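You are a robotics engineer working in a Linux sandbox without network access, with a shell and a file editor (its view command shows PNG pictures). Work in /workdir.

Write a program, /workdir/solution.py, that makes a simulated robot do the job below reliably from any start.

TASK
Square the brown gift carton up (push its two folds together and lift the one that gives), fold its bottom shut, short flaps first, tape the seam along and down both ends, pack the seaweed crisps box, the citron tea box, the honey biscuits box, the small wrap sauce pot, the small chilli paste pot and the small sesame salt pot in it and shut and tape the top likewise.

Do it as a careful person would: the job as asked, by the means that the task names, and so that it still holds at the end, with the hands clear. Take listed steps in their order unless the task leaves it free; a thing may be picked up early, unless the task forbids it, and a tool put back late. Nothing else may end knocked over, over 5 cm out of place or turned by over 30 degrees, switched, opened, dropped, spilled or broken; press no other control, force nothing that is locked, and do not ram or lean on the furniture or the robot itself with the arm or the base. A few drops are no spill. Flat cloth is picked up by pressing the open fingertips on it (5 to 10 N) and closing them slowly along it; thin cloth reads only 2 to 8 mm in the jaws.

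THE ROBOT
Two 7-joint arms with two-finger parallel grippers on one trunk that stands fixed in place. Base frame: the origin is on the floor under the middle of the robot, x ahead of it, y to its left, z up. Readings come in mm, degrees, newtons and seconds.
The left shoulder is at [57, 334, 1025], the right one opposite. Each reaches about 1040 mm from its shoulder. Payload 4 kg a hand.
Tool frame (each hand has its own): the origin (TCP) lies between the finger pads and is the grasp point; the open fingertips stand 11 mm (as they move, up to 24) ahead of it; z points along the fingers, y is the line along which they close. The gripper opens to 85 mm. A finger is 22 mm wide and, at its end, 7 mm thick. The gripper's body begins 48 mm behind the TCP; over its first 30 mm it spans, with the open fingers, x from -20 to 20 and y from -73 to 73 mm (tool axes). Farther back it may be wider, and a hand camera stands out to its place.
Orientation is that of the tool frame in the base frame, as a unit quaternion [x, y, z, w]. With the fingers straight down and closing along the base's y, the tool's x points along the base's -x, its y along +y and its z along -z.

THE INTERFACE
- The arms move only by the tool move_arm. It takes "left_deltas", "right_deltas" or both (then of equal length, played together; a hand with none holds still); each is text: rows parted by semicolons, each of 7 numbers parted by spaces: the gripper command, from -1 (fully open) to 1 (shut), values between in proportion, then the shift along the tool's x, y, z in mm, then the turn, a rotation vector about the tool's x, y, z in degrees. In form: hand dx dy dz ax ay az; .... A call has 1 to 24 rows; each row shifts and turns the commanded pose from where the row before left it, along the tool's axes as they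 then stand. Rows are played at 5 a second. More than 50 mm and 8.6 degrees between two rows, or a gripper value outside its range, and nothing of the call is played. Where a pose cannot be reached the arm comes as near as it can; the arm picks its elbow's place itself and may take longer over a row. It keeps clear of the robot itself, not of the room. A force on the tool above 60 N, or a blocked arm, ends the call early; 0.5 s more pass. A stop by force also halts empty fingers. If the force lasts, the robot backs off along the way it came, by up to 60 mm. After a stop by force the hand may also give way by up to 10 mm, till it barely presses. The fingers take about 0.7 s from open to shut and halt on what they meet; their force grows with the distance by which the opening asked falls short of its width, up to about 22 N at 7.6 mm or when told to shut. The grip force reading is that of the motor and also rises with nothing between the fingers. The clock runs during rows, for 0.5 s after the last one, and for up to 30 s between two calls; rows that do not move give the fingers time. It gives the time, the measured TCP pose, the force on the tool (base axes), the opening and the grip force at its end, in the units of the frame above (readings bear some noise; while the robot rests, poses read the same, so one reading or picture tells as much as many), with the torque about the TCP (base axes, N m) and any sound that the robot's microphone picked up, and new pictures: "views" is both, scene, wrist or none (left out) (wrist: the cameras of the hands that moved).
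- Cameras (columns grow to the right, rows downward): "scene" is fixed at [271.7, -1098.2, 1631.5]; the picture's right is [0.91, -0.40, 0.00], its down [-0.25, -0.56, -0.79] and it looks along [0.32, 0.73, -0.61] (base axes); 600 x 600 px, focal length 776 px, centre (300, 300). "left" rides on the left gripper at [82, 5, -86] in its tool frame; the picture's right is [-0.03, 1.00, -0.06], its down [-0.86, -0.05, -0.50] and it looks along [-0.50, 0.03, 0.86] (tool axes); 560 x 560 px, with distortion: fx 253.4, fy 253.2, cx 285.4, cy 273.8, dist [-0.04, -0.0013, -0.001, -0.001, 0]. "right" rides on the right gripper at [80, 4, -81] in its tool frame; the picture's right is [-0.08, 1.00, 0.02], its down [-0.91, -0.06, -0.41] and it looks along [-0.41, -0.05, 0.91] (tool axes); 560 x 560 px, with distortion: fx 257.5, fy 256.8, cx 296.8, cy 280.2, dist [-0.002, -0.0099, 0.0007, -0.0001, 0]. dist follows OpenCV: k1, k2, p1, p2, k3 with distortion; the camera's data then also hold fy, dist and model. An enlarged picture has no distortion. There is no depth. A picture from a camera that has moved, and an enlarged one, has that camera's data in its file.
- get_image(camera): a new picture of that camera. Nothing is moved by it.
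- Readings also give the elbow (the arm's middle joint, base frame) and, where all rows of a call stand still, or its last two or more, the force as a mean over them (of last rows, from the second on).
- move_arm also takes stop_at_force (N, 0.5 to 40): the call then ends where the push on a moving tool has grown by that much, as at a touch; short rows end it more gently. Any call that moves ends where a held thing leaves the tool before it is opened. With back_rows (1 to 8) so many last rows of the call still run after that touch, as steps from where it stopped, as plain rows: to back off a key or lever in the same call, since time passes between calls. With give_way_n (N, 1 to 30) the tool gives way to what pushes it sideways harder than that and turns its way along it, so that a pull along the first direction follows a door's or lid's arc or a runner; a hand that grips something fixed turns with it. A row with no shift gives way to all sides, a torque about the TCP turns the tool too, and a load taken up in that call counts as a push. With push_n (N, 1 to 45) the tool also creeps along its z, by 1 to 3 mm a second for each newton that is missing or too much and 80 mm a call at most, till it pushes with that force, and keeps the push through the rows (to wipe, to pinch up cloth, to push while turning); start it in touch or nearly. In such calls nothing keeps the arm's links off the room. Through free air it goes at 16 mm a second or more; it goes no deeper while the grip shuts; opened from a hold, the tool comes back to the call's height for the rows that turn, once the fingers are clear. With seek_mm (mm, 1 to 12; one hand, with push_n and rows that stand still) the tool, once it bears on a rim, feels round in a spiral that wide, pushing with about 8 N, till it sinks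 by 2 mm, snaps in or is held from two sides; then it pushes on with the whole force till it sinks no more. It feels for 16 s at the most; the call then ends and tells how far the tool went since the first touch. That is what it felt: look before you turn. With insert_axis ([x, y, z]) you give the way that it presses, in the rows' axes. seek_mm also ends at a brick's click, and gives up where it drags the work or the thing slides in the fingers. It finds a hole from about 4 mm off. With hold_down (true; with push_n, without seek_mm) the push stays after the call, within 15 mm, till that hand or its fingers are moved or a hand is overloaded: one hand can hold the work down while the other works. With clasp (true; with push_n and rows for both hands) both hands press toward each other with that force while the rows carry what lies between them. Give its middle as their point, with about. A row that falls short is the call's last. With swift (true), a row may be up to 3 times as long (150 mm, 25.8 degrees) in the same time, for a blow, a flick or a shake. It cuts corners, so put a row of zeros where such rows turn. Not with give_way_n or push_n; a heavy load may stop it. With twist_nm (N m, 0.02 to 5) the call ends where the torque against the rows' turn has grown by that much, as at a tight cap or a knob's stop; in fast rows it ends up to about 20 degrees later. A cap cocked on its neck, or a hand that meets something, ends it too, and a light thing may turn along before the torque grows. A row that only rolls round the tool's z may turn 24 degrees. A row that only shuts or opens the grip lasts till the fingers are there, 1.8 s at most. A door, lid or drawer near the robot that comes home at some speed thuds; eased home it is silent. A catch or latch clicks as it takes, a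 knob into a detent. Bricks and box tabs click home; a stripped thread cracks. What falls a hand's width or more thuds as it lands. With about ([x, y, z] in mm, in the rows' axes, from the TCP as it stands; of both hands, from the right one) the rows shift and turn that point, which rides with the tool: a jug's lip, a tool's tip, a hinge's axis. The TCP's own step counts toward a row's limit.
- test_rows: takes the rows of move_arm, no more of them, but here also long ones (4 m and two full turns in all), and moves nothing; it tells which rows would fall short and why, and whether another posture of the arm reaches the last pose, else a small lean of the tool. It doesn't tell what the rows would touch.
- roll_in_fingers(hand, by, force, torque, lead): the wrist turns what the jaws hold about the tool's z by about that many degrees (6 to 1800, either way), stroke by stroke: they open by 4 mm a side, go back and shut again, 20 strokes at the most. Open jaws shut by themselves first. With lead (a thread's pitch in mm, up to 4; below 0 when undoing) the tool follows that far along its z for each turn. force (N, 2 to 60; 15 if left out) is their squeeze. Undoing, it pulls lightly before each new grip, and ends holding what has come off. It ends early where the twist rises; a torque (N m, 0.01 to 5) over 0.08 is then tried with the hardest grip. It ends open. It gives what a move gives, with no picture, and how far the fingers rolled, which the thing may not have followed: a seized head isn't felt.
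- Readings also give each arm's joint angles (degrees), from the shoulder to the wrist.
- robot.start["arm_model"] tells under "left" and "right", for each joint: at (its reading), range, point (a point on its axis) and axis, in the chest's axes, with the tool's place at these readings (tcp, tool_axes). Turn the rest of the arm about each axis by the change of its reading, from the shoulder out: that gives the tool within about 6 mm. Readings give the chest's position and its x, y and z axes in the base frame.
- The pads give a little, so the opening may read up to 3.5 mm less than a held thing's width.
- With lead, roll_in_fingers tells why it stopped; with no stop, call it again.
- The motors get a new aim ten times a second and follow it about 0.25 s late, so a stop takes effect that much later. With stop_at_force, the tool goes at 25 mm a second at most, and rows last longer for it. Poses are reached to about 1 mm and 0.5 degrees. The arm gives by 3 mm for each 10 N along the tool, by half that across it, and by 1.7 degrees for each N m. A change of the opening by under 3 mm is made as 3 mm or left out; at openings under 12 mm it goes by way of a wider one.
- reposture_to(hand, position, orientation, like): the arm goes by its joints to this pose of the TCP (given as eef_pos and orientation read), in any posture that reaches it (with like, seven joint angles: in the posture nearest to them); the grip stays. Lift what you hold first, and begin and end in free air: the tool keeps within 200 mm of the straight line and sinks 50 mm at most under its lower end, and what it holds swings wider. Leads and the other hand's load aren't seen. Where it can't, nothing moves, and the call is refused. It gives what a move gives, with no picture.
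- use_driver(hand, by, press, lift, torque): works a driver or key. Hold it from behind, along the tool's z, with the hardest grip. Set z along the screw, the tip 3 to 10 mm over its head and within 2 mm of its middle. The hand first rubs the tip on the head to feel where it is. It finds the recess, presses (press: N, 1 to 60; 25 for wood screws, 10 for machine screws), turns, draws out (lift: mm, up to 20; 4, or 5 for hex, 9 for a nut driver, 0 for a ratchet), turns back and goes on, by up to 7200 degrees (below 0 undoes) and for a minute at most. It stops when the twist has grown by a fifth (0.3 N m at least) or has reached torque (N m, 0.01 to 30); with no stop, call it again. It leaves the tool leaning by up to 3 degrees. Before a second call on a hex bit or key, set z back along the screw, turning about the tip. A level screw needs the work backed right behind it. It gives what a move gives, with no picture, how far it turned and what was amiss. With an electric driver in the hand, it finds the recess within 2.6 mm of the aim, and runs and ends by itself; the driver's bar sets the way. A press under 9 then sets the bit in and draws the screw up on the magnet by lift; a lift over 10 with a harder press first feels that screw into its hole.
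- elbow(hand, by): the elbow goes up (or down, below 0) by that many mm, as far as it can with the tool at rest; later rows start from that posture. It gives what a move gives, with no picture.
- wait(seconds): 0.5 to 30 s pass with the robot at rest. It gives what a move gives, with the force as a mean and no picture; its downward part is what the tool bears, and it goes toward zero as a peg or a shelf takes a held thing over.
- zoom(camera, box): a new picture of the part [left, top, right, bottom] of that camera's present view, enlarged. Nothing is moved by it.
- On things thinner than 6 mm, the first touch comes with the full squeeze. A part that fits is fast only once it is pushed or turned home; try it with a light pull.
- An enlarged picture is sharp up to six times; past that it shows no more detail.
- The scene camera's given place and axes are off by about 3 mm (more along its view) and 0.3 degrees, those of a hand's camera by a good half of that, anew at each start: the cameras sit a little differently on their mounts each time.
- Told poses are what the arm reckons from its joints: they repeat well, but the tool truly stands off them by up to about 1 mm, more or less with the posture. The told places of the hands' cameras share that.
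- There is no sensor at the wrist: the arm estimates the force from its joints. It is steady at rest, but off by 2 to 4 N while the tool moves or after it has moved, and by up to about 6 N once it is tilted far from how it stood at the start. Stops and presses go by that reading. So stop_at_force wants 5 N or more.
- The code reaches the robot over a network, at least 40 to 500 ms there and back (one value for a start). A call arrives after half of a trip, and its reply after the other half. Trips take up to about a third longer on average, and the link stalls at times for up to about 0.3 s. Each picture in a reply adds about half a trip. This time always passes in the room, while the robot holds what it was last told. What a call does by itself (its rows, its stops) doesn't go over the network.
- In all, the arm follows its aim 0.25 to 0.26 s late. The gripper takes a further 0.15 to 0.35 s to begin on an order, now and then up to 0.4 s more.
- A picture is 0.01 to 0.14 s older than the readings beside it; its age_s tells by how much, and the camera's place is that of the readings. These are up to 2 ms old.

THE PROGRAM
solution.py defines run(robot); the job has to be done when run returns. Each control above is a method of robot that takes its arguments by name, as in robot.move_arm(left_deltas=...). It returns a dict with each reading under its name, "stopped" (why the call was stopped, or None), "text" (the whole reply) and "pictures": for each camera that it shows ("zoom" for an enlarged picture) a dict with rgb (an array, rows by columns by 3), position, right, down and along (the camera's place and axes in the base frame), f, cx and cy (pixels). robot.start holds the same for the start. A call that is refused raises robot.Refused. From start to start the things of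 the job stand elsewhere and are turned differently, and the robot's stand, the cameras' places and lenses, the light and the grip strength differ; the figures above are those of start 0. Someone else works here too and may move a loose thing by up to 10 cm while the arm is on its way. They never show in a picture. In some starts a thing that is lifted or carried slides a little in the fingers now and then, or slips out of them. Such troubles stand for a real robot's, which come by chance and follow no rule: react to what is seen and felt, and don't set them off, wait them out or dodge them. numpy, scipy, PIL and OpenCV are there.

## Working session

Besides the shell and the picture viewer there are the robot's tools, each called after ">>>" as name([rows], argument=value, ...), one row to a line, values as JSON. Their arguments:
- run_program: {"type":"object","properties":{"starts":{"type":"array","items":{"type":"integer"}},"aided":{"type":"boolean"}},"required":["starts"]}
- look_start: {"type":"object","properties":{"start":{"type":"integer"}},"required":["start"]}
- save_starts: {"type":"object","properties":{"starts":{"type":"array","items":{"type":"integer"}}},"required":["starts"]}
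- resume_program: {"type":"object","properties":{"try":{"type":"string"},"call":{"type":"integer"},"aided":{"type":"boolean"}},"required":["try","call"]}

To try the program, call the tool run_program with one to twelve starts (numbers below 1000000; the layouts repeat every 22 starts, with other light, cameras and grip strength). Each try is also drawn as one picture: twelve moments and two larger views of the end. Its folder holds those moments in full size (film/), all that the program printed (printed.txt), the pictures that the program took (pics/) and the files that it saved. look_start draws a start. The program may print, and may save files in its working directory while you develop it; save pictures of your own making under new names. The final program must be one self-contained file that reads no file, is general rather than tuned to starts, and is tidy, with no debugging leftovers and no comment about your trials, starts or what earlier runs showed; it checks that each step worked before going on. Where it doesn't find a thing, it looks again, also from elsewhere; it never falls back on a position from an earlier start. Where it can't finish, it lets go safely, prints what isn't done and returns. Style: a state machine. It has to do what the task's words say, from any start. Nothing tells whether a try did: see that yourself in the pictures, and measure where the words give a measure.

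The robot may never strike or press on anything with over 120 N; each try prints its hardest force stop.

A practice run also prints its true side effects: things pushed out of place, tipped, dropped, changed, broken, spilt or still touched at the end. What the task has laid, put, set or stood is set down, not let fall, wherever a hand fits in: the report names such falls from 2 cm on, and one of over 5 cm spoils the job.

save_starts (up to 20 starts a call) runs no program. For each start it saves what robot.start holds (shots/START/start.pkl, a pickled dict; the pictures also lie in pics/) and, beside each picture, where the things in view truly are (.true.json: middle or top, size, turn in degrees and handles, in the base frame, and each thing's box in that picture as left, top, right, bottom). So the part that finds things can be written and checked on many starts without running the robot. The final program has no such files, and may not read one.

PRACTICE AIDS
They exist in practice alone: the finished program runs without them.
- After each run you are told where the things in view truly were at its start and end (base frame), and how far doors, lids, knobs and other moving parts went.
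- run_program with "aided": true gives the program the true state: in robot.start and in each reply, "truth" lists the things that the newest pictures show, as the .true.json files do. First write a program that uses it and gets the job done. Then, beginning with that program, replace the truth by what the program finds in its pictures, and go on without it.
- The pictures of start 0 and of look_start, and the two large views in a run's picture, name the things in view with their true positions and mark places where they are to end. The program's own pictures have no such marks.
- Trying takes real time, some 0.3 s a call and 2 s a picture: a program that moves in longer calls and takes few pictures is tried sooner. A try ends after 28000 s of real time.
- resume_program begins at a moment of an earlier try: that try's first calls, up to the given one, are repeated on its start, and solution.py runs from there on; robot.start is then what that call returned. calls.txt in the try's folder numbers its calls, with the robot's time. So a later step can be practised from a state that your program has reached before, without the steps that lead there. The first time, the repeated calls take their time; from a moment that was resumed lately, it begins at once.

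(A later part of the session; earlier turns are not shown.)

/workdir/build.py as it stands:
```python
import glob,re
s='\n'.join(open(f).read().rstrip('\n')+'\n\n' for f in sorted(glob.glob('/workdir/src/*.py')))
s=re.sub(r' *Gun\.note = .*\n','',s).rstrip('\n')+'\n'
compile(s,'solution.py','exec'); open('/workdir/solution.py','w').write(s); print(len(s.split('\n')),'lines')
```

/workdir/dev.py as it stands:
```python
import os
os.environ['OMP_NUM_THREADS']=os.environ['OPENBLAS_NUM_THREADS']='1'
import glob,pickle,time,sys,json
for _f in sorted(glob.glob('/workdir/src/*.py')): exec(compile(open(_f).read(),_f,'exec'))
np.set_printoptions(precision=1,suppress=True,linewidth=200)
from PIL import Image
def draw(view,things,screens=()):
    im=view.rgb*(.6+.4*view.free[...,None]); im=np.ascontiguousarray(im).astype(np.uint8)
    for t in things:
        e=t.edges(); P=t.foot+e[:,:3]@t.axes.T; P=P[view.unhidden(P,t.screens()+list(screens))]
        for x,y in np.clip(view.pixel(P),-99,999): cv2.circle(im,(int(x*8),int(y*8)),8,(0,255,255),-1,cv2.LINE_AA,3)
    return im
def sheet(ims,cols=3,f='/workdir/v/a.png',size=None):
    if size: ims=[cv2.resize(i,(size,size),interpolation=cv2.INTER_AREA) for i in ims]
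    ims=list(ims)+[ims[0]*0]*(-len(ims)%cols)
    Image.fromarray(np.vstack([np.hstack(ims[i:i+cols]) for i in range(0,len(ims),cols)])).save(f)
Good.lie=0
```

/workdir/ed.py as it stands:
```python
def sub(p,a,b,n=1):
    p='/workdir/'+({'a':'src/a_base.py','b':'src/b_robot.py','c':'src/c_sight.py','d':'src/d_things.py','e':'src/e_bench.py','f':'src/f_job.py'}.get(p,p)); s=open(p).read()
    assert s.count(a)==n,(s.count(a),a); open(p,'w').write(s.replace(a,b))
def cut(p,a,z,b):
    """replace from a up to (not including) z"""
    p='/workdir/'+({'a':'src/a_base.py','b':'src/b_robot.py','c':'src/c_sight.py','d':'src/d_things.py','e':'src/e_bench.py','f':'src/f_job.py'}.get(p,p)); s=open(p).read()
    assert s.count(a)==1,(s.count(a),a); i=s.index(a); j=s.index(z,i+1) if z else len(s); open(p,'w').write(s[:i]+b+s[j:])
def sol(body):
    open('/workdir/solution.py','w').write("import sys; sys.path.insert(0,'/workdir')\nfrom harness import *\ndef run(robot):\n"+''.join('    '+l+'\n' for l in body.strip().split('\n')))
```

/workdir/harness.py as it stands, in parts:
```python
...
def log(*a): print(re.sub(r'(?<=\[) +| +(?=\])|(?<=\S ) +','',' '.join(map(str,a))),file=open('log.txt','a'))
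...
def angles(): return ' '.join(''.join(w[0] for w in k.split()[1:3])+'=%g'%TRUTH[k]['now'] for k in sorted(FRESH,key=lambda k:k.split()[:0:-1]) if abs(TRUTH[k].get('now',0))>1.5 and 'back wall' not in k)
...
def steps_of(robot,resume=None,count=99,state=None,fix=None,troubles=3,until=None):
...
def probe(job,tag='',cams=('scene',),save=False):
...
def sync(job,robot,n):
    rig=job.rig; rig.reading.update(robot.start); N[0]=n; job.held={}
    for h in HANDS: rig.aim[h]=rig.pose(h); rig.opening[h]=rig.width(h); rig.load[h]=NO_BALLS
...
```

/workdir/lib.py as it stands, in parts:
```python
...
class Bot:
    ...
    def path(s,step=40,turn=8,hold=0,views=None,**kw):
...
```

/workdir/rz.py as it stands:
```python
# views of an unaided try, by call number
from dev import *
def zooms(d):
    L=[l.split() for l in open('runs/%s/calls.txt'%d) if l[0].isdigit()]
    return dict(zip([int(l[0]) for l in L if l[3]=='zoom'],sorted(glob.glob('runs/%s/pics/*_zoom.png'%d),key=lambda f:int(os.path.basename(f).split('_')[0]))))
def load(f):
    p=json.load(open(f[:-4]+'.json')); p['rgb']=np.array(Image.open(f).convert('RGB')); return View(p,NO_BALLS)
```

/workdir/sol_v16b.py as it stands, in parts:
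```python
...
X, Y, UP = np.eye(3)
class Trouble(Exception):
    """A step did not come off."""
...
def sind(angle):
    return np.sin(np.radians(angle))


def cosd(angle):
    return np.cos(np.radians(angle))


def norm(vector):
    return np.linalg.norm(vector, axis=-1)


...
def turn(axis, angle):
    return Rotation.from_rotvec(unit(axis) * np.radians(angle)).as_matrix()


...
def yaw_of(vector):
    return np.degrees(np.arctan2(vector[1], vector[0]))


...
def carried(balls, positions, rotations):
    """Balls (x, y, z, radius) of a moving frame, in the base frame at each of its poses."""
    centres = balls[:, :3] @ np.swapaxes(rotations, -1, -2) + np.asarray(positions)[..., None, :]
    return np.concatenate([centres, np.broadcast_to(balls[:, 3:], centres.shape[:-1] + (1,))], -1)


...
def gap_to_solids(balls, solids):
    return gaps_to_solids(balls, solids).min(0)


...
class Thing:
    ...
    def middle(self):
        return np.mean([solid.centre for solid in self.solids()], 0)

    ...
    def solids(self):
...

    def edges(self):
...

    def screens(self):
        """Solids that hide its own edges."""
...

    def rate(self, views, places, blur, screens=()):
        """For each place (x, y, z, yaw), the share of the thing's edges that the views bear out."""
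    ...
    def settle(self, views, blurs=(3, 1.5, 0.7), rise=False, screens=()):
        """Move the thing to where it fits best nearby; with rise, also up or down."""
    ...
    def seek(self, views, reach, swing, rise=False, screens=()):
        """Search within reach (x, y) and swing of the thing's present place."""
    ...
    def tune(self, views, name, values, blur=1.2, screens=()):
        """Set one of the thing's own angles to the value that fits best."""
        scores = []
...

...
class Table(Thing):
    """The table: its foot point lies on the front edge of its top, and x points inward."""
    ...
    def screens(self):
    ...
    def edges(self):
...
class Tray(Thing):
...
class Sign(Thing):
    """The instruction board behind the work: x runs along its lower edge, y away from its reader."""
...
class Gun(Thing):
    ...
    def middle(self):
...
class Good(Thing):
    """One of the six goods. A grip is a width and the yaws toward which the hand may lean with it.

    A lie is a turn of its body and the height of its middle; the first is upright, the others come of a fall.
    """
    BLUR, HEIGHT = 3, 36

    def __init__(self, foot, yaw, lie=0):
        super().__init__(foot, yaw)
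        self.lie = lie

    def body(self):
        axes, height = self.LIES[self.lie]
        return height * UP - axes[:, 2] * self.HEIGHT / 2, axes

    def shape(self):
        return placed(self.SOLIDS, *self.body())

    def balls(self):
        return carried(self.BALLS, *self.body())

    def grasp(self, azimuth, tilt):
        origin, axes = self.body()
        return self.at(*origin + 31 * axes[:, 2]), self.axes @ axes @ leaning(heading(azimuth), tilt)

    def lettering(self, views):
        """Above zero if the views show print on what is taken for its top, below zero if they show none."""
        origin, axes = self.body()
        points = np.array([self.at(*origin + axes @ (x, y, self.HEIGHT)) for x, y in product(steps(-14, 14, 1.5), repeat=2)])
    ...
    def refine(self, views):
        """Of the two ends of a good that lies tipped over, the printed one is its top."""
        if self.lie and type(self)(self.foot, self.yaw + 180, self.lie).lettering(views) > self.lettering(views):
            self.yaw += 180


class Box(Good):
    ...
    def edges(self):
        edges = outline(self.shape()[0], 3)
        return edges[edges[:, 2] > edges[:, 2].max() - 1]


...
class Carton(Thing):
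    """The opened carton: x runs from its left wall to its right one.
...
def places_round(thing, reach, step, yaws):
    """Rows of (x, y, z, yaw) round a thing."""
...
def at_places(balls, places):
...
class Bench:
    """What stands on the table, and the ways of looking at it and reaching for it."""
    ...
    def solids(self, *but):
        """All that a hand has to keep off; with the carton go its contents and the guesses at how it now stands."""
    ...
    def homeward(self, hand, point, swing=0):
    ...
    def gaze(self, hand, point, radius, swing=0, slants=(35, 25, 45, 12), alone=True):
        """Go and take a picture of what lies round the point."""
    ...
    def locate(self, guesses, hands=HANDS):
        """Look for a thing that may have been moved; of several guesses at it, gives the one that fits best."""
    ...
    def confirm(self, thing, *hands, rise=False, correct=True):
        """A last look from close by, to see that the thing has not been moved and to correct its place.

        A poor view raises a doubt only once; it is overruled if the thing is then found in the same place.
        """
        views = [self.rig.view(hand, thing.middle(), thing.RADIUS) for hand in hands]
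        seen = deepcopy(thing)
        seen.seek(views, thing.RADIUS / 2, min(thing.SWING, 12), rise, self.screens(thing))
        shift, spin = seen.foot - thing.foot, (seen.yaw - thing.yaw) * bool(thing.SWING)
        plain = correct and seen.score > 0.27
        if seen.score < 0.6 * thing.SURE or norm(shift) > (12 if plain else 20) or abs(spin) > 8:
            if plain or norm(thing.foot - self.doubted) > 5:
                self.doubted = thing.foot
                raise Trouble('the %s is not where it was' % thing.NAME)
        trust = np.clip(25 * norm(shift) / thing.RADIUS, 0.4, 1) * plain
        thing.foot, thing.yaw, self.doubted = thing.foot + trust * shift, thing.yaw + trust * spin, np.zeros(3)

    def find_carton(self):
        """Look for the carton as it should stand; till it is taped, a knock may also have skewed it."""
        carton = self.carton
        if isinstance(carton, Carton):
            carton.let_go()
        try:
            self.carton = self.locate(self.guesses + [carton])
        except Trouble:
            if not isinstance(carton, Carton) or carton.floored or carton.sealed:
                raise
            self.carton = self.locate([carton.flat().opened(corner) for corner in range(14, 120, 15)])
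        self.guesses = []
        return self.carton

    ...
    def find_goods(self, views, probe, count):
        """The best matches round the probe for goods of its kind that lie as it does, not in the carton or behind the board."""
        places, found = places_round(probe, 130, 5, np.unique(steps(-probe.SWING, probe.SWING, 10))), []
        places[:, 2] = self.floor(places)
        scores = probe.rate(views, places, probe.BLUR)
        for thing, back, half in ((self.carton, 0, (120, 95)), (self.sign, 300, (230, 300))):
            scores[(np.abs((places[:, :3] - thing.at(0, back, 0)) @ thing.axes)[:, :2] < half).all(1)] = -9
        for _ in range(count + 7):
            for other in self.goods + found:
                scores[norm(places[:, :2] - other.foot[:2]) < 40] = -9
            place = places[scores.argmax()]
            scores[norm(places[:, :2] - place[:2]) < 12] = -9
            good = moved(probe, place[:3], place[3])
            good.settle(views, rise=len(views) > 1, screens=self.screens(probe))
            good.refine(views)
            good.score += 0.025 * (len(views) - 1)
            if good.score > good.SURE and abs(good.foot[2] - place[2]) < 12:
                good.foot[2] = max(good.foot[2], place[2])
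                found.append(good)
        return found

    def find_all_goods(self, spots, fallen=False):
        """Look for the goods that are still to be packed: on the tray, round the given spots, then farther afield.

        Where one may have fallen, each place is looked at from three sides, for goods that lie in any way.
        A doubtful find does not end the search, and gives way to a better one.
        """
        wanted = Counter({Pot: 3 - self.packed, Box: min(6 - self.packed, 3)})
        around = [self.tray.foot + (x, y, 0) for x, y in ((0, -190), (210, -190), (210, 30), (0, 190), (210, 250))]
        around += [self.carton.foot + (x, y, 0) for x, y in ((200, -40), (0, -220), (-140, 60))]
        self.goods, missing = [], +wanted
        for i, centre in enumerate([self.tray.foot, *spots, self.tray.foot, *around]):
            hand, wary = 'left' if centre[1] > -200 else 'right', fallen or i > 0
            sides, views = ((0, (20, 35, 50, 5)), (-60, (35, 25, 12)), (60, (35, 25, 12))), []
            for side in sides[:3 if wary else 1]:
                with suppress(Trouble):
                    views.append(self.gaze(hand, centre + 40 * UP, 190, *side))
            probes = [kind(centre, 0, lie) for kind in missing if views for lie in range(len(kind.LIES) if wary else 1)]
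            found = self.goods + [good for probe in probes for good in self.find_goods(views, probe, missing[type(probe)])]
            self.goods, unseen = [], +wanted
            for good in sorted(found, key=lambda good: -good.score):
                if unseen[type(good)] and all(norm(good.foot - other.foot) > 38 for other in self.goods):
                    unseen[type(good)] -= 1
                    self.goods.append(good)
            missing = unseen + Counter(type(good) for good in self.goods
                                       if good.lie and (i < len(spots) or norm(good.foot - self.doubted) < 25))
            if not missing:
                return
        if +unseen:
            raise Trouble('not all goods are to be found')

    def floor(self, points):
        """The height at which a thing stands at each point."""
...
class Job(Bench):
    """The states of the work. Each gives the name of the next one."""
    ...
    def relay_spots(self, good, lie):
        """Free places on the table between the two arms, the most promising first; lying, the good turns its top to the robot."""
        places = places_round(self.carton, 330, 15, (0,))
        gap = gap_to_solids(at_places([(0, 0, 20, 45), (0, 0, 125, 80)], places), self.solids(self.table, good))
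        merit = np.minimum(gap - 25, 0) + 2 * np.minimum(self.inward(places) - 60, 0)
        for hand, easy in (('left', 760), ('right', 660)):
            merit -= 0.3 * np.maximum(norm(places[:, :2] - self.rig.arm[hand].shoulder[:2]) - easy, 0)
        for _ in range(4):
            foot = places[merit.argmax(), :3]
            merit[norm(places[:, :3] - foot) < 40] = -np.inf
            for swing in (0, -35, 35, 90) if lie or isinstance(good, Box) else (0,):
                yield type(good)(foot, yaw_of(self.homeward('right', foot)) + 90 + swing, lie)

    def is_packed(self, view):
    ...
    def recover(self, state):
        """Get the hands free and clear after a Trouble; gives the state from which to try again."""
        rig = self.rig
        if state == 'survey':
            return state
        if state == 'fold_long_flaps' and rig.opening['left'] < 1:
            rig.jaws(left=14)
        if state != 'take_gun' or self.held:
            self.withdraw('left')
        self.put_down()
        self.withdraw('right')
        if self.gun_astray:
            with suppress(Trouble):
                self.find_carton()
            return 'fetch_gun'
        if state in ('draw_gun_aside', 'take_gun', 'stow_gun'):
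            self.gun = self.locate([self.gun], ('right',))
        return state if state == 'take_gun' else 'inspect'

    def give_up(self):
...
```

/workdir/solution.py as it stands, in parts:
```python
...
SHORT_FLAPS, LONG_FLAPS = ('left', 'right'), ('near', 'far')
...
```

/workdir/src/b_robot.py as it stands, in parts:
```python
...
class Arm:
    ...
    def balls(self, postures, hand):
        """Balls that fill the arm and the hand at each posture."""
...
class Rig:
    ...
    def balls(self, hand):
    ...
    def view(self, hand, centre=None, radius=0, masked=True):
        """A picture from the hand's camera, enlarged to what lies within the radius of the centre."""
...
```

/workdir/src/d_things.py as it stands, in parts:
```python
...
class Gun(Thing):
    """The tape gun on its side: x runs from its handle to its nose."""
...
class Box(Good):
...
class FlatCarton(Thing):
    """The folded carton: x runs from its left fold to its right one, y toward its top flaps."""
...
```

```bash
cd /workdir && python3 - <<'E'
from ed import *
# gun: steady difference between near and far views
cut('e',"        A poor view raises a doubt only once;","    def find_carton",'''        A poor view or a slight shift raises a doubt only once; it is overruled if the thing is then found in the same place.
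        """
        views = [self.rig.view(hand, thing.middle(), thing.RADIUS) for hand in hands]
        seen = deepcopy(thing)
        seen.seek(views, thing.RADIUS / 2, min(thing.SWING, 12), rise, self.screens(thing))
        shift, spin = seen.foot - thing.foot, (seen.yaw - thing.yaw) * bool(thing.SWING)
        plain, checked = correct and seen.score > 0.27, norm(thing.foot - self.doubted) < 5
        if seen.score < 0.6 * thing.SURE or norm(shift) > (12 if plain and not checked else 20) or abs(spin) > 8:
            if plain or not checked:
                self.doubted = thing.foot
                raise Trouble('the %s is not where it was' % thing.NAME)
        trust = plain * (0.3 if checked and thing is self.gun else np.clip(25 * norm(shift) / thing.RADIUS, 0.4, 1))
        thing.foot, thing.yaw, self.doubted = thing.foot + trust * shift, thing.yaw + trust * spin, np.zeros(3)

''')
sub('f',"""            self.gun = self.locate([self.gun], ('right',))
        return state if""","""            self.gun = self.locate([self.gun], ('right',))
            self.doubted = self.gun.foot
        return state if""")
# relay spots clear of the rim
sub('f',"""        places = places_round(self.carton, 330, 15, (0,))
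        gap = gap_to_solids(at_places([(0, 0, 20, 45), (0, 0, 125, 80)], places), self.solids(self.table, good))
""","""        places, solids = places_round(self.carton, 330, 15, (0,)), self.solids(self.table, good)
        gap = gap_to_solids(at_places([(0, 0, 20, 45), (0, 0, 125, 80)], places), solids)
""")
sub('f',"""                yield type(good)(foot, yaw_of(self.homeward('right', foot)) + 90 + swing, lie)
""","""                spot = type(good)(foot, yaw_of(self.homeward('right', foot)) + 90 + swing, lie)
                if gap_to_solids(carried(spot.balls(), foot, spot.axes), solids) > 6:
                    yield spot
""")
# leaning goods
sub('d','''the others come of a fall.
    """
    BLUR, HEIGHT = 3, 36

    def __init__(self, foot, yaw, lie=0):
        super().__init__(foot, yaw)
        self.lie = lie

    def body(self):
        axes, height = self.LIES[self.lie]
        return height * UP - axes[:, 2] * self.HEIGHT / 2, axes
''','''the others come of a fall.
    Only a good that leans on something has angles.
    """
    BLUR, HEIGHT = 3, 36
    LEANS = [(18 * cosd(toward), 18 * sind(toward)) for toward in range(0, 360, 45)]

    def __init__(self, foot, yaw, lie=0, lean=()):
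        super().__init__(foot, yaw)
        self.lie, self.angle = lie, dict(zip(('roll', 'pitch'), lean))

    def lean(self):
        return turn(X, self.angle['roll']) @ turn(Y, self.angle['pitch']) if self.angle else np.eye(3)

    def body(self):
        axes, height = self.LIES[self.lie]
        top, axes = height * UP + axes[:, 2] * self.HEIGHT / 2, self.lean() @ axes
        return top - axes[:, 2] * self.HEIGHT, axes
''')
sub('d','''        """Of the two ends of a good that lies tipped over, the printed one is its top."""
''','''        """Fit its lean. Of the two ends of a good that lies tipped over, the printed one is its top."""
        for blur in (3, 2, 1.2, 0.7) if self.angle else ():
            for name, angle in self.angle.items():
                self.tune(views, name, angle + blur * np.arange(-3, 4), blur)
            self.settle(views, (blur,), rise=True)
''')
sub('d','''        return edges[edges[:, 2] > edges[:, 2].max() - 1]
''','''        heights = edges[:, :3] @ self.lean()[:, 2]
        return edges[heights > heights.max() - 1]
''')
sub('e',"""        places[:, 2] = self.floor(places)
        scores = probe.rate(views, places, probe.BLUR)
""","""        places[:, 2] = self.floor(places) + 7 * bool(probe.angle)
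        scores = probe.rate(views, places, probe.BLUR)
""")
sub('e',"good.foot[2] = max(good.foot[2], place[2])","good.foot[2] = max(good.foot[2], self.floor(place))")
cut('e',"        A doubtful find does not end the search","            found = self.goods + [good",'''        A doubtful find does not end the search, and gives way to a better one. Last, the views are searched for goods that lean.
        """
        wanted = Counter({Pot: 3 - self.packed, Box: min(6 - self.packed, 3)})
        around = [self.tray.foot + (x, y, 0) for x, y in ((0, -190), (210, -190), (210, 30), (0, 190), (210, 250))]
        around += [self.carton.foot + (x, y, 0) for x, y in ((200, -40), (0, -220), (-140, 60))]
        self.goods, missing, looks = [], +wanted, []

        def searches():
            for centre in (self.tray.foot, *spots, self.tray.foot, *around):
                hand, wary = 'left' if centre[1] > -200 else 'right', fallen or len(looks) > 0
                sides, views = ((0, (20, 35, 50, 5)), (-60, (35, 25, 12)), (60, (35, 25, 12))), []
                for side in sides[:3 if wary else 1]:
                    with suppress(Trouble):
                        views.append(self.gaze(hand, centre + 40 * UP, 190, *side))
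                looks.append((centre, views))
                yield views, [kind(centre, 0, lie) for kind in missing if views for lie in range(len(kind.LIES) if wary else 1)]
            for centre, views in looks[1:]:
                yield views, [kind(centre, 0, 0, lean) for kind in missing if len(views) > 1 for lean in kind.LEANS]

        for i, (views, probes) in enumerate(searches()):
''')
E
cat > t1.py <<'E'
from rz import *
Z=zooms('117_start202'); b=Bench.__new__(Bench); b.goods=[]; b.held={}
b.table=Table((530,0,737),0); b.tray=Tray((732,77.6,737),-98.7); b.sign=Sign((950,-200,737),-90); b.carton=Carton((691,-152,737),-91,90,False,True); b.gun=None
ims=[]
for ns,c in(((363,365,369),b.tray.foot),((372,375,378),np.array([618,-38,737.]))):
    V=[load(Z[n]) for n in ns]
    for kind in(Box,Pot):
        t=time.time(); F=[g for l in kind.LEANS for g in b.find_goods(V,kind(c,0,0,l),1)]; K=[]
        for g in sorted(F,key=lambda g:-g.score):
            if all(norm(g.foot-k.foot)>38 for k in K): K.append(g)
        print(ns,kind.NAME,'%.0fs'%(time.time()-t),*['%s %.0f %s %.2f;'%(g.foot,g.yaw,np.array(list(g.angle.values())),g.score) for g in K])
        if kind is Box and c[0]==618: ims+=[draw(v,K) for v in V]
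sheet(ims,3)
E
./py t1.py
```

```text
(363, 365, 369) box 26s [828.  126.5 741. ] -9 [-0.3 -0.3] 0.74; [647.4 126.  741. ] 72 [-2.  -0.5] 0.63;
(363, 365, 369) pot 17s
(372, 375, 378) box 27s [613.1 -39.9 740.6] -61 [16.5 -0.4] 0.59; [648.1 127.  741.7] 74 [ 1.9 -4.9] 0.53;
(372, 375, 378) pot 17s
```

View /workdir/v/a.png

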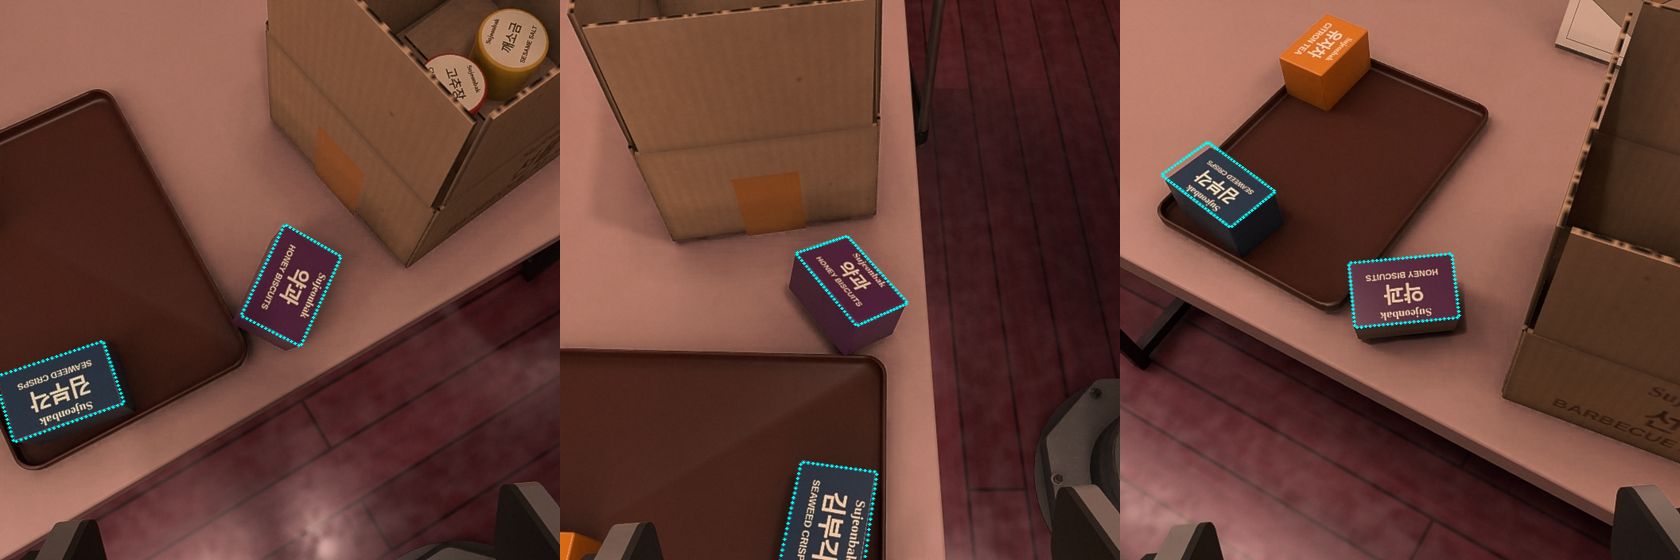

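```bash
cd /workdir && grep -n "class Rig" -A22 src/b_robot.py | cut -c1-150; grep -n "^class Carton" -A16 src/d_things.py | tail -9 | cut -c1-170; cat >> harness.py <<'E'

def rebuilt(robot,folder,n,carton,taped,packed):
    """a job for resuming a try that has no checkpoints"""
    import rz; here=os.getcwd(); os.chdir('/workdir'); Z=rz.zooms(folder); views=[rz.load(Z[k]) for k in sorted(Z)[:4]]
    first=pickle.load(open('shots/%d/start.pkl'%(int(folder.split('start')[1])%22),'rb')); os.chdir(here)
    for k in first: robot.start.setdefault(k,first[k])
    self=Job(robot); N[0]=n
    flat=FlatCarton((650,-280,740),-95); flat.seek(views,(150,320),45,rise=True); _,y,z=flat.foot
    self.table,self.sign=Table((490,y,z),0),Sign((880,y,z),-90); self.tray,self.gun=Tray((680,y+380,z),0),Gun((700,y-280,z),0)
    for thing,reach,swing in((self.table,(110,0),20),(self.sign,(130,220),45),(self.tray,170,90),(self.gun,170,70)): thing.seek(views,reach,swing); log(thing.NAME,thing.foot,thing.yaw,thing.score)
    self.table.ends=[(thing.foot-self.table.foot)@self.table.axes[:,1]+more for thing,more in((self.gun,-170),(self.tray,400))]
    self.carton=Carton((*carton[:2],z),carton[2],88,False,True); self.taped,self.packed=taped,packed
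    sync(self,robot,n); return self
def go_on(job,state,**k):
    global restore
    restore=lambda *a:(job,state)
    return steps_of(job.rig.robot,resume=(0,0),**k)
E
python3 - <<'E'
import sys; sys.path.insert(0,'/workdir')
from ed import *
sol("""
job=rebuilt(robot,'117_start202',349,(661,-231,-91),1,3)
job.goods=[Box((618,-38,737),118)]; job.way_back=[1]
go_on(job,'inspect',until='fold_short_flaps')
""")
E
```

```text
119:class Rig:
120-    """The two arms: what they were told, what they read, and how they get about."""
121-
122-    def __init__(self, robot):
123-        self.robot, self.start, self.reading = robot, robot.start, dict(robot.start)
124-        chest = np.array(robot.start['chest position'])
125-        self.arm = {h: Arm(robot.start['arm_model'][h], chest) for h in HANDS}
126-        self.trunk = block(chest - 500 * UP, (300, 900, 960))
127-        self.aim = {h: self.pose(h) for h in HANDS}
128-        self.opening = {h: self.width(h) for h in HANDS}
129-        self.load = dict.fromkeys(HANDS, NO_BALLS)
130-        self.random = np.random.default_rng(0)
131-
132-    def call(self, name, **arguments):
133-        reply = getattr(self.robot, name)(**arguments)
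134-        self.reading.update(reply)
135-        return reply
136-
137-    def pose(self, hand):
138-        rotation = Rotation.from_quat(self.reading[hand + '_orientation']).as_matrix()
139-        return np.array(self.reading[hand + '_eef_pos'], float), rotation
140-
141-    def posture(self, hand):
312-
313-    def __init__(self, foot, yaw, corner=90, lying=True, floored=False):
314-        super().__init__(foot, yaw)
315-        self.lying, self.floored, self.sealed = lying, floored, False
316-        self.angle = dict.fromkeys(SHORT_FLAPS + LONG_FLAPS, 0)
317-        self.angle['corner'] = corner
318-
319-    def flat(self):
320-        return FlatCarton(self.at(80 - 80 * cosd(self.angle['corner']), 0, 0), self.yaw)
```

>>> resume_program(try="117_start202", call=349, aided=true)

```text
start 202: the program ran to its end; ended at 895 s after 2 calls; force stops 0; side effects: none; picture: runs/120_start202/film.png
truly, at the start (base frame, mm): brown gift carton middle [707.0, -177.0, 739.0], turned -115.0 degrees; seaweed crisps box middle [648.0, 124.0, 759.0], turned 72.0 degrees; brown gift carton inside top [671.0, -160.0, 821.0], turned -115.0 degrees; citron tea box middle [826.0, 124.0, 759.0], turned 170.0 degrees; honey biscuits box middle [735.0, 111.0, 759.0], turned 77.0 degrees; small wrap sauce pot middle [718.0, 37.0, 759.0], turned -138.0 degrees; small chilli paste pot middle [793.0, 10.0, 759.0], turned 89.0 degrees; small sesame salt pot middle [651.0, 42.0, 759.0], turned 96.0 degrees; brown gift carton back bottom flap middle [561.0, -285.0, 749.0], turned to 0.0 degrees (shut 90.0, open 0.0); brown gift carton front bottom flap middle [628.0, -140.0, 739.0], turned to 0.0 degrees (shut 90.0, open 0.0); brown gift carton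 back wall middle [639.0, -322.0, 749.0], turned to 178.0 degrees (shut 90.0, open 0.0); brown gift carton left bottom flap middle [643.0, -119.0, 746.0], turned to 0.0 degrees (shut 90.0, open 0.0); brown gift carton left wall middle [717.0, -154.0, 746.0], turned to 2.0 degrees (shut 90.0, open 0.0); brown gift carton back top flap middle [717.0, -358.0, 749.0], turned to 0.0 degrees (shut 90.0, open 0.0); brown gift carton front top flap middle [785.0, -214.0, 739.0], turned to 0.0 degrees (shut 90.0, open 0.0); brown gift carton left top flap middle [792.0, -189.0, 746.0], turned to 0.0 degrees (shut 90.0, open 0.0)
truly, at the end (base frame, mm): brown gift carton middle [743.0, -229.0, 785.0], turned -91.0 degrees; seaweed crisps box middle [648.0, 125.0, 759.0], turned 72.0 degrees; brown gift carton inside top [661.0, -228.0, 745.0], turned -91.0 degrees; citron tea box middle [826.0, 124.0, 759.0], turned 170.0 degrees; honey biscuits box middle [616.0, -39.0, 761.0], turned 118.0 degrees; small wrap sauce pot middle [662.0, -170.0, 763.0], turned -105.0 degrees; small chilli paste pot middle [662.0, -231.0, 759.0], turned 157.0 degrees; small sesame salt pot middle [662.0, -291.0, 763.0], turned -60.0 degrees; brown gift carton back top flap middle [580.0, -234.0, 871.0], turned to 1.1 degrees (shut 90.0, open 0.0); brown gift carton right top flap middle [660.0, -338.0, 867.0], turned to 0.0 degrees (shut 90.0, open 0.0); brown gift carton right wall middle [660.0, -338.0, 785.0], turned to 87.6 degrees (shut 90.0, open 0.0); brown gift carton back wall middle [579.0, -234.0, 785.0], turned to 92.4 degrees (shut 90.0, open 0.0); brown gift carton right bottom flap middle [659.0, -298.0, 743.0], turned to 89.9 degrees (shut 90.0, open 0.0); brown gift carton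 front top flap middle [743.0, -229.0, 871.0], turned to 0.2 degrees (shut 90.0, open 0.0); brown gift carton back bottom flap middle [620.0, -234.0, 739.0], turned to 90.2 degrees (shut 90.0, open 0.0); brown gift carton left top flap middle [662.0, -125.0, 867.0], turned to -0.0 degrees (shut 90.0, open 0.0)
truly, parts that move: brown gift carton back bottom flap turns from 90 (shut) to 0 (open) degrees: 0 at the start, 0 to 90.2 on the way, 90.2 at the end; brown gift carton front bottom flap turns from 90 (shut) to 0 (open) degrees: 0 at the start, 0 to 0 on the way, 0 at the end; brown gift carton back wall turns from 90 (shut) to 0 (open) degrees: 178 at the start, 92.4 to 178 on the way, 92.4 at the end; brown gift carton left bottom flap turns from 90 (shut) to 0 (open) degrees: 0 at the start, 0 to 89.9 on the way, 89.9 at the end; brown gift carton left wall turns from 90 (shut) to 0 (open) degrees: 2 at the start, 2 to 87.6 on the way, 87.6 at the end; brown gift carton back top flap turns from 90 (shut) to 0 (open) degrees: 0 at the start, 0 to 1.1 on the way, 1.1 at the end; brown gift carton front top flap turns from 90 (shut) to 0 (open) degrees: 0 at the start, 0 to 0.2 on the way, 0.2 at the end; brown gift carton left top flap turns from 90 (shut) to 0 (open) degrees: 0 at the start, 0 to 0 on the way, -0 at the end
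```

```bash
cd /workdir && cp sol_v16b.py solution.py; cut -c1-190 $(ls -d runs/*_start202 | tail -1)/log.txt | tail -50
```

```text
table [525. -263.5 739.] -7.431309844789407 0.5246805063957409
instruction board [936.7 -261.8 739.] -97.54766271814732 0.46794732069342626
tray [731.1 77.9 739.] 80.95796526214046 0.5265412803876779
tape gun [713.6 -519.5 739.] 3.3642567024579826 0.459955097985973
349 INSPECT t=882 real=8
   351 locate tape gun [713.6 -519.5 739.] 3.4 s=0.46 
FAILED 351 KeyError('right') inspect:65 find_carton:140 g:54 locate:107 gaze:96 view:39 view:397
351 !INSPECT t=895 real=17
```

```bash
cd /workdir && sed -n 392,408p src/b_robot.py; python3 - <<'E'
import sys; sys.path.insert(0,'/workdir')
from ed import *
sub('harness.py',"    self=Job(robot); N[0]=n\n","    self=Job(robot); N[0]=n; self.rig.start=first\n")
sol("""
job=rebuilt(robot,'117_start202',349,(661,-231,-91),1,3)
job.goods=[Box((618,-38,737),118)]; job.way_back=[1]
go_on(job,'inspect',until='fold_short_flaps')
""")
E
```

```text
                yield first
        yield len(way) - 1

    def view(self, hand, centre=None, radius=0, masked=True):
        """A picture from the hand's camera, enlarged to what lies within the radius of the centre."""
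        lens = self.start['pictures'][hand]
        box = [0, 0, *lens['rgb'].shape[1::-1]]
        if centre is not None:
            position, axes = self.pose(hand)
            start = Rotation.from_quat(self.start[hand + '_orientation']).as_matrix()
            ray = start @ axes.T @ (centre - position) + self.start[hand + '_eef_pos'] - lens['position']
            depth = max(ray @ lens['along'], 1)
            half = int(np.clip(lens['f'] * radius * norm(ray) / depth ** 2, 50, box[2] / 2))
            spot = lens['f'] * np.array([ray @ lens['right'], ray @ lens['down']]) / depth + (lens['cx'], lens['cy'])
            column, row = np.clip(spot, half, box[2] - half).astype(int).tolist()
            box = [column - half, row - half, column + half, row + half]
        picture = self.call('zoom', camera=hand, box=box)['pictures']['zoom']
```

>>> resume_program(try="117_start202", call=349, aided=true)

```text
start 202: the program ran to its end; ended at 1496 s after 211 calls; force stops 0; side effects: none; picture: runs/121_start202/film.png
truly, at the start (base frame, mm): brown gift carton middle [707.0, -177.0, 739.0], turned -115.0 degrees; seaweed crisps box middle [648.0, 124.0, 759.0], turned 72.0 degrees; brown gift carton inside top [671.0, -160.0, 821.0], turned -115.0 degrees; citron tea box middle [826.0, 124.0, 759.0], turned 170.0 degrees; honey biscuits box middle [735.0, 111.0, 759.0], turned 77.0 degrees; small wrap sauce pot middle [718.0, 37.0, 759.0], turned -138.0 degrees; small chilli paste pot middle [793.0, 10.0, 759.0], turned 89.0 degrees; small sesame salt pot middle [651.0, 42.0, 759.0], turned 96.0 degrees; brown gift carton back bottom flap middle [561.0, -285.0, 749.0], turned to 0.0 degrees (shut 90.0, open 0.0); brown gift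 carton front bottom flap middle [628.0, -140.0, 739.0], turned to 0.0 degrees (shut 90.0, open 0.0); brown gift carton back wall middle [639.0, -322.0, 749.0], turned to 178.0 degrees (shut 90.0, open 0.0); brown gift carton left bottom flap middle [643.0, -119.0, 746.0], turned to 0.0 degrees (shut 90.0, open 0.0); brown gift carton left wall middle [717.0, -154.0, 746.0], turned to 2.0 degrees (shut 90.0, open 0.0); brown gift carton back top flap middle [717.0, -358.0, 749.0], turned to 0.0 degrees (shut 90.0, open 0.0); brown gift carton front top flap middle [785.0, -214.0, 739.0], turned to 0.0 degrees (shut 90.0, open 0.0); brown gift carton left top flap middle [792.0, -189.0, 746.0], turned to 0.0 degrees (shut 90.0, open 0.0)
truly, at the end (base frame, mm): brown gift carton middle [743.0, -229.0, 785.0], turned -91.0 degrees; seaweed crisps box middle [664.0, -173.0, 799.0], turned 179.0 degrees; citron tea box middle [663.0, -296.0, 799.0], turned 180.0 degrees; honey biscuits box middle [664.0, -234.0, 795.0], turned 179.0 degrees; small chilli paste pot middle [663.0, -231.0, 759.0], turned 157.0 degrees; small sesame salt pot middle [662.0, -291.0, 763.0], turned -60.0 degrees; brown gift carton left top flap middle [662.0, -125.0, 867.0], turned to -0.0 degrees (shut 90.0, open 0.0); brown gift carton right top flap middle [660.0, -338.0, 867.0], turned to 0.0 degrees (shut 90.0, open 0.0); brown gift carton back top flap middle [580.0, -234.0, 871.0], turned to 1.1 degrees (shut 90.0, open 0.0); brown gift carton left wall middle [662.0, -125.0, 785.0], turned to 87.6 degrees (shut 90.0, open 0.0); brown gift carton right wall middle [660.0, -338.0, 785.0], turned to 87.6 degrees (shut 90.0, open 0.0); brown gift carton back wall middle [579.0, -234.0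, 785.0], turned to 92.4 degrees (shut 90.0, open 0.0); brown gift carton front top flap middle [743.0, -229.0, 871.0], turned to 0.2 degrees (shut 90.0, open 0.0); brown gift carton left bottom flap middle [663.0, -165.0, 743.0], turned to 89.9 degrees (shut 90.0, open 0.0); brown gift carton right bottom flap middle [659.0, -298.0, 743.0], turned to 89.9 degrees (shut 90.0, open 0.0); brown gift carton back bottom flap middle [620.0, -234.0, 739.0], turned to 90.2 degrees (shut 90.0, open 0.0)
truly, parts that move: brown gift carton back bottom flap turns from 90 (shut) to 0 (open) degrees: 0 at the start, 0 to 90.2 on the way, 90.2 at the end; brown gift carton front bottom flap turns from 90 (shut) to 0 (open) degrees: 0 at the start, 0 to 90.2 on the way, 90.2 at the end; brown gift carton back wall turns from 90 (shut) to 0 (open) degrees: 178 at the start, 92.4 to 178 on the way, 92.4 at the end; brown gift carton left bottom flap turns from 90 (shut) to 0 (open) degrees: 0 at the start, 0 to 89.9 on the way, 89.9 at the end; brown gift carton left wall turns from 90 (shut) to 0 (open) degrees: 2 at the start, 2 to 87.6 on the way, 87.6 at the end; brown gift carton back top flap turns from 90 (shut) to 0 (open) degrees: 0 at the start, 0 to 1.1 on the way, 1.1 at the end; brown gift carton front top flap turns from 90 (shut) to 0 (open) degrees: 0 at the start, 0 to 0.2 on the way, 0.2 at the end; brown gift carton left top flap turns from 90 (shut) to 0 (open) degrees: 0 at the start, 0 to 0 on the way, -0 at the end
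```

```bash
cd /workdir && cp sol_v16b.py solution.py; cut -c1-190 $(ls -d runs/*_start202 | tail -1)/log.txt | tail -50
```

```text
table [525. -263.5 739.] -7.431309844789407 0.5246805063957409
instruction board [936.7 -261.8 739.] -97.54766271814732 0.46794732069342626
tray [731.1 77.9 739.] 80.95796526214046 0.5265412803876779
tape gun [713.6 -519.5 739.] 3.3642567024579826 0.459955097985973
349 INSPECT t=882 real=9
   355 locate carton [664.1 -234.9 739.] -90.7 s=0.28 l=-3 c=92 err [3.1 -3.4 1.] lb=89.9 lw=87.6 rw=87.6
355 COUNT_GOODS t=901 real=26
   358 packed False box [673. -231.6 778.5] 5.5 s=0.32 err [57. -192.6 41.5] 67
   363 STRAY 5 right count_goods:662 [-25. 6. 9. 95. -10. 67. 37.] [-21. 6. 15. 95. -11. 68. 38.]
   451 STRAY 7 right count_goods:662 [-50. -2. -22. 118. 67. 2. -22.] [-43. -2. -16. 118. 71. 3. -26.]
   453 STRAY 6 right count_goods:662 [-71. 10. -44. 93. 0. 66. 28.] [-66. 9. -38. 93. -1. 66. 29.]
   456 goods box0 0.75 err [1.9 2.7 2.] 1; box0 0.63 err [-0.9 1.1 2.] 0; box0 0.59 err [-3.1 -1.2 3.8] 0;
456 PACK t=1254 real=404
   463 confirm box [614.2 -39.6 740.8] -61.8 s=0.58 r=16 err [-1.8 -0.6 3.8] 0
   481 confirm carton [660.4 -230.6 739.] -90.3 s=0.24 l=-3 c=92 err [-0.6 0.9 1.] fb=90.2 lw=87.6 rw=87.6
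   487 packed True box [664.1 -233.7 778.5] -0.4 s=0.56 err [0.1 0.3 1.5] 1
487 PACK t=1352 real=487
   491 confirm box [647.6 124.7 743.] 72.3 s=0.70 err [-0.4 -0.3 2.] 0
   504 confirm carton [663.9 -238. 739.] -90.2 s=0.20 l=-3 c=92 err [2.9 -6.5 1.] fb=90.2 lb=89.9 lw=87.6
   510 packed True box [665.4 -174.9 782.] -0.3 s=0.59 err [1.4 -1.9 1.] 1
510 PACK t=1397 real=535
   513 confirm box [827. 125.7 743.] -9.4 s=0.73 err [1. 1.7 2.] 1
529 PACK t=1435 real=573
   534 confirm box [620.1 -40.9 739.] -26.9 s=0.60 err [2.1 0.1 2.] 0
   547 confirm carton [662.2 -231.7 739.] -90.4 s=0.22 l=-3 c=92 err [1.2 -0.2 1.] bb=90.2 rb=89.9 rw=87.6
   553 packed True box [664. -296.3 782.] -0.4 s=0.64 err [1. -0.3 1.] -0
553 INSPECT t=1481 real=621
   560 locate carton [663.3 -234.5 739.] -90.4 s=0.26 l=-3 c=92 err [2.3 -3. 1.] lb=89.9 lw=87.6 rw=87.6
560 FOLD_SHORT_FLAPS t=1495 real=633
```

```bash
cd /workdir && python3 build.py && cp solution.py sol_v17a.py && python3 - <<'E'
import sys; sys.path.insert(0,'/workdir')
from ed import *
sol("""
job=rebuilt(robot,'117_start185',482,(660,-207,-92),1,6)
for k in SHORT_FLAPS+LONG_FLAPS: job.carton.angle[k]=90
job.carton.angle['corner']=92
go_on(job,'!take_gun')
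""")
E
```

```text
2206 lines
```

>>> resume_program(try="117_start185", call=482, aided=true)

```text
start 185: the program ran to its end; ended at 1402 s after 73 calls; force stops 0; side effects: none; picture: runs/122_start185/film.png
truly, at the start (base frame, mm): brown gift carton middle [675.0, -173.0, 741.0], turned -97.0 degrees; seaweed crisps box middle [777.0, 211.0, 761.0], turned -18.0 degrees; brown gift carton inside top [636.0, -169.0, 822.0], turned -97.0 degrees; citron tea box middle [727.0, 53.0, 761.0], turned -28.0 degrees; honey biscuits box middle [749.0, 130.0, 761.0], turned -37.0 degrees; small wrap sauce pot middle [668.0, 153.0, 761.0], turned -44.0 degrees; small chilli paste pot middle [619.0, 62.0, 761.0], turned 106.0 degrees; small sesame salt pot middle [692.0, 221.0, 761.0], turned 54.0 degrees; brown gift carton front bottom flap middle [590.0, -163.0, 741.0], turned to 0.0 degrees (shut 90.0, open 0.0); brown gift carton left bottom flap middle [596.0, -139.0, 747.0], turned to 0.0 degrees (shut 90.0, open 0.0); brown gift carton back bottom flap middle [570.0, -322.0, 750.0], turned to 0.0 degrees (shut 90.0, open 0.0); brown gift carton right bottom flap middle [571.0, -347.0, 744.0], turned to -0.0 degrees (shut 90.0, open 0.0); brown gift carton left wall middle [678.0, -148.0, 747.0], turned to 2.0 degrees (shut 90.0, open 0.0); brown gift carton back wall middle [656.0, -332.0, 750.0], turned to 178.0 degrees (shut 90.0, open 0.0); brown gift carton right wall middle [653.0, -357.0, 744.0], turned to 2.0 degrees (shut 90.0, open 0.0); brown gift carton left top flap middle [760.0, -158.0, 747.0], turned to 0.0 degrees (shut 90.0, open 0.0)
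truly, at the end (base frame, mm): brown gift carton middle [742.0, -220.0, 786.0], turned -92.0 degrees; seaweed crisps box middle [658.0, -279.0, 800.0], turned -2.0 degrees; brown gift carton inside top [660.0, -217.0, 747.0], turned -92.0 degrees; citron tea box middle [661.0, -219.0, 796.0], turned 178.0 degrees; honey biscuits box middle [662.0, -156.0, 800.0], turned -3.0 degrees; small wrap sauce pot middle [665.0, -160.0, 764.0], turned 15.0 degrees; small chilli paste pot middle [662.0, -219.0, 760.0], turned -84.0 degrees; small sesame salt pot middle [658.0, -279.0, 764.0], turned 16.0 degrees; brown gift carton right top flap middle [656.0, -285.0, 828.0], turned to 89.7 degrees (shut 90.0, open 0.0); brown gift carton right wall middle [656.0, -326.0, 786.0], turned to 88.0 degrees (shut 90.0, open 0.0); red tape gun middle [697.0, -534.0, 768.0], turned -11.0 degrees; brown gift carton back top flap middle [619.0, -220.0, 832.0], turned to 90.0 degrees (shut 90.0, open 0.0); brown gift carton back wall middle [578.0, -219.0, 786.0], turned to 92.0 degrees (shut 90.0, open 0.0)
truly, parts that move: brown gift carton front bottom flap turns from 90 (shut) to 0 (open) degrees: 0 at the start, -0.3 to 90.3 on the way, 90 at the end; brown gift carton left bottom flap turns from 90 (shut) to 0 (open) degrees: 0 at the start, 0 to 93 on the way, 89.7 at the end; brown gift carton back bottom flap turns from 90 (shut) to 0 (open) degrees: 0 at the start, 0 to 90.3 on the way, 90 at the end; brown gift carton right bottom flap turns from 90 (shut) to 0 (open) degrees: -0 at the start, -0 to 92.2 on the way, 89.7 at the end; brown gift carton left wall turns from 90 (shut) to 0 (open) degrees: 2 at the start, 2 to 91.3 on the way, 88 at the end; brown gift carton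 back wall turns from 90 (shut) to 0 (open) degrees: 178 at the start, 45 to 178 on the way, 92 at the end; brown gift carton right wall turns from 90 (shut) to 0 (open) degrees: 2 at the start, 2 to 135 on the way, 88 at the end; brown gift carton left top flap turns from 90 (shut) to 0 (open) degrees: 0 at the start, 0 to 93 on the way, 89.7 at the end
```

```bash
cd /workdir && cp sol_v17a.py solution.py; cut -c1-190 $(ls -d runs/*_start185 | tail -1)/log.txt | tail -30; grep -n "\.note" src/*.py build.py solution.py; cat build.py
```

```text
instruction board [925. -273.7 740.8] -97.97398320941433 0.40525722517598006
tray [705.3 132. 740.8] -17.46132730620506 0.4115995486271933
tape gun [689.6 -531.2 740.8] -9.645444583281936 0.4787655149303419
482 !TAKE_GUN t=1187 real=1134
   484 locate tape gun [694.6 -533.9 740.8] -10.8 s=0.60 
484 TAKE_GUN t=1198 real=1149
   487 confirm tape gun [702.3 -536.6 740.8] -10.9 s=0.56 
492 TAPE t=1222 real=1184
   REFUSED reposture_to right [5. 30. 44. 88. 134. -45. 30.] [-35. 35. 1. 115. 61. -41. -60.]
   497 grip [3.4 -0.1 0.8 0. 0.3 -0.] s=0.84 true [2.3 0.1 30.] -0.8
   500 press:489 heard: rip
   501 tape:493 heard: rip
   504 lead:485 heard: rip
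   507 tape:508 heard: rip, rip, rip
   510 tape:512 heard: rip
   512 tape:514 heard: rip, rip
   522 press:489 heard: rip
   524 tape:531 heard: rip
   525 lead:485 heard: rip, snap, rip
   531 lead:485 heard: snap
531 STOW_GUN t=1344 real=1385
537 INSPECT t=1362 real=1406
   544 locate carton [659.3 -219.4 740.8] -92.3 s=0.36 l=90 r=90 n=90 f=90 c=92 err [-1.2 0.1 1.8] rb=89.7 bt=90 ft=90 lt=89.7 rt=89.7 lw=88 rw=88
544 CHECK_TAPE t=1378 real=1420
   547 STRAY 13 left check_tape:603 [-32. 56. -70. 111. 2. 1. 60.] [-32. 56. -70. 110. 15. 2. 47.]
   548 STRAY 13 left check_tape:603 [-32. 56. -70. 111. 2. 1. 60.] [-32. 56. -70. 110. 15. 2. 47.]
   549 STRAY 13 left check_tape:603 [-32. 56. -70. 111. 2. 1. 60.] [-32. 56. -70. 110. 15. 2. 47.]
   550 STRAY 13 left check_tape:603 [-32. 56. -70. 111. 2. 1. 60.] [-32. 56. -70. 110. 15. 2. 47.]
551 FINISH t=1390 real=1428
554 END t=1402 real=1434
src/d_things.py:95:        Gun.note = slip, scores.max(), rim[scores.argmax()]
build.py:3:s=re.sub(r' *Gun\.note = .*\n','',s).rstrip('\n')+'\n'
import glob,re
s='\n'.join(open(f).read().rstrip('\n')+'\n\n' for f in sorted(glob.glob('/workdir/src/*.py')))
s=re.sub(r' *Gun\.note = .*\n','',s).rstrip('\n')+'\n'
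compile(s,'solution.py','exec'); open('/workdir/solution.py','w').write(s); print(len(s.split('\n')),'lines')
```

```bash
cd /workdir && python3 build.py && cmp solution.py sol_v17a.py && echo same && rm -rf src_bak17 && cp -r src src_bak17
```

```text
2206 lines
same
```

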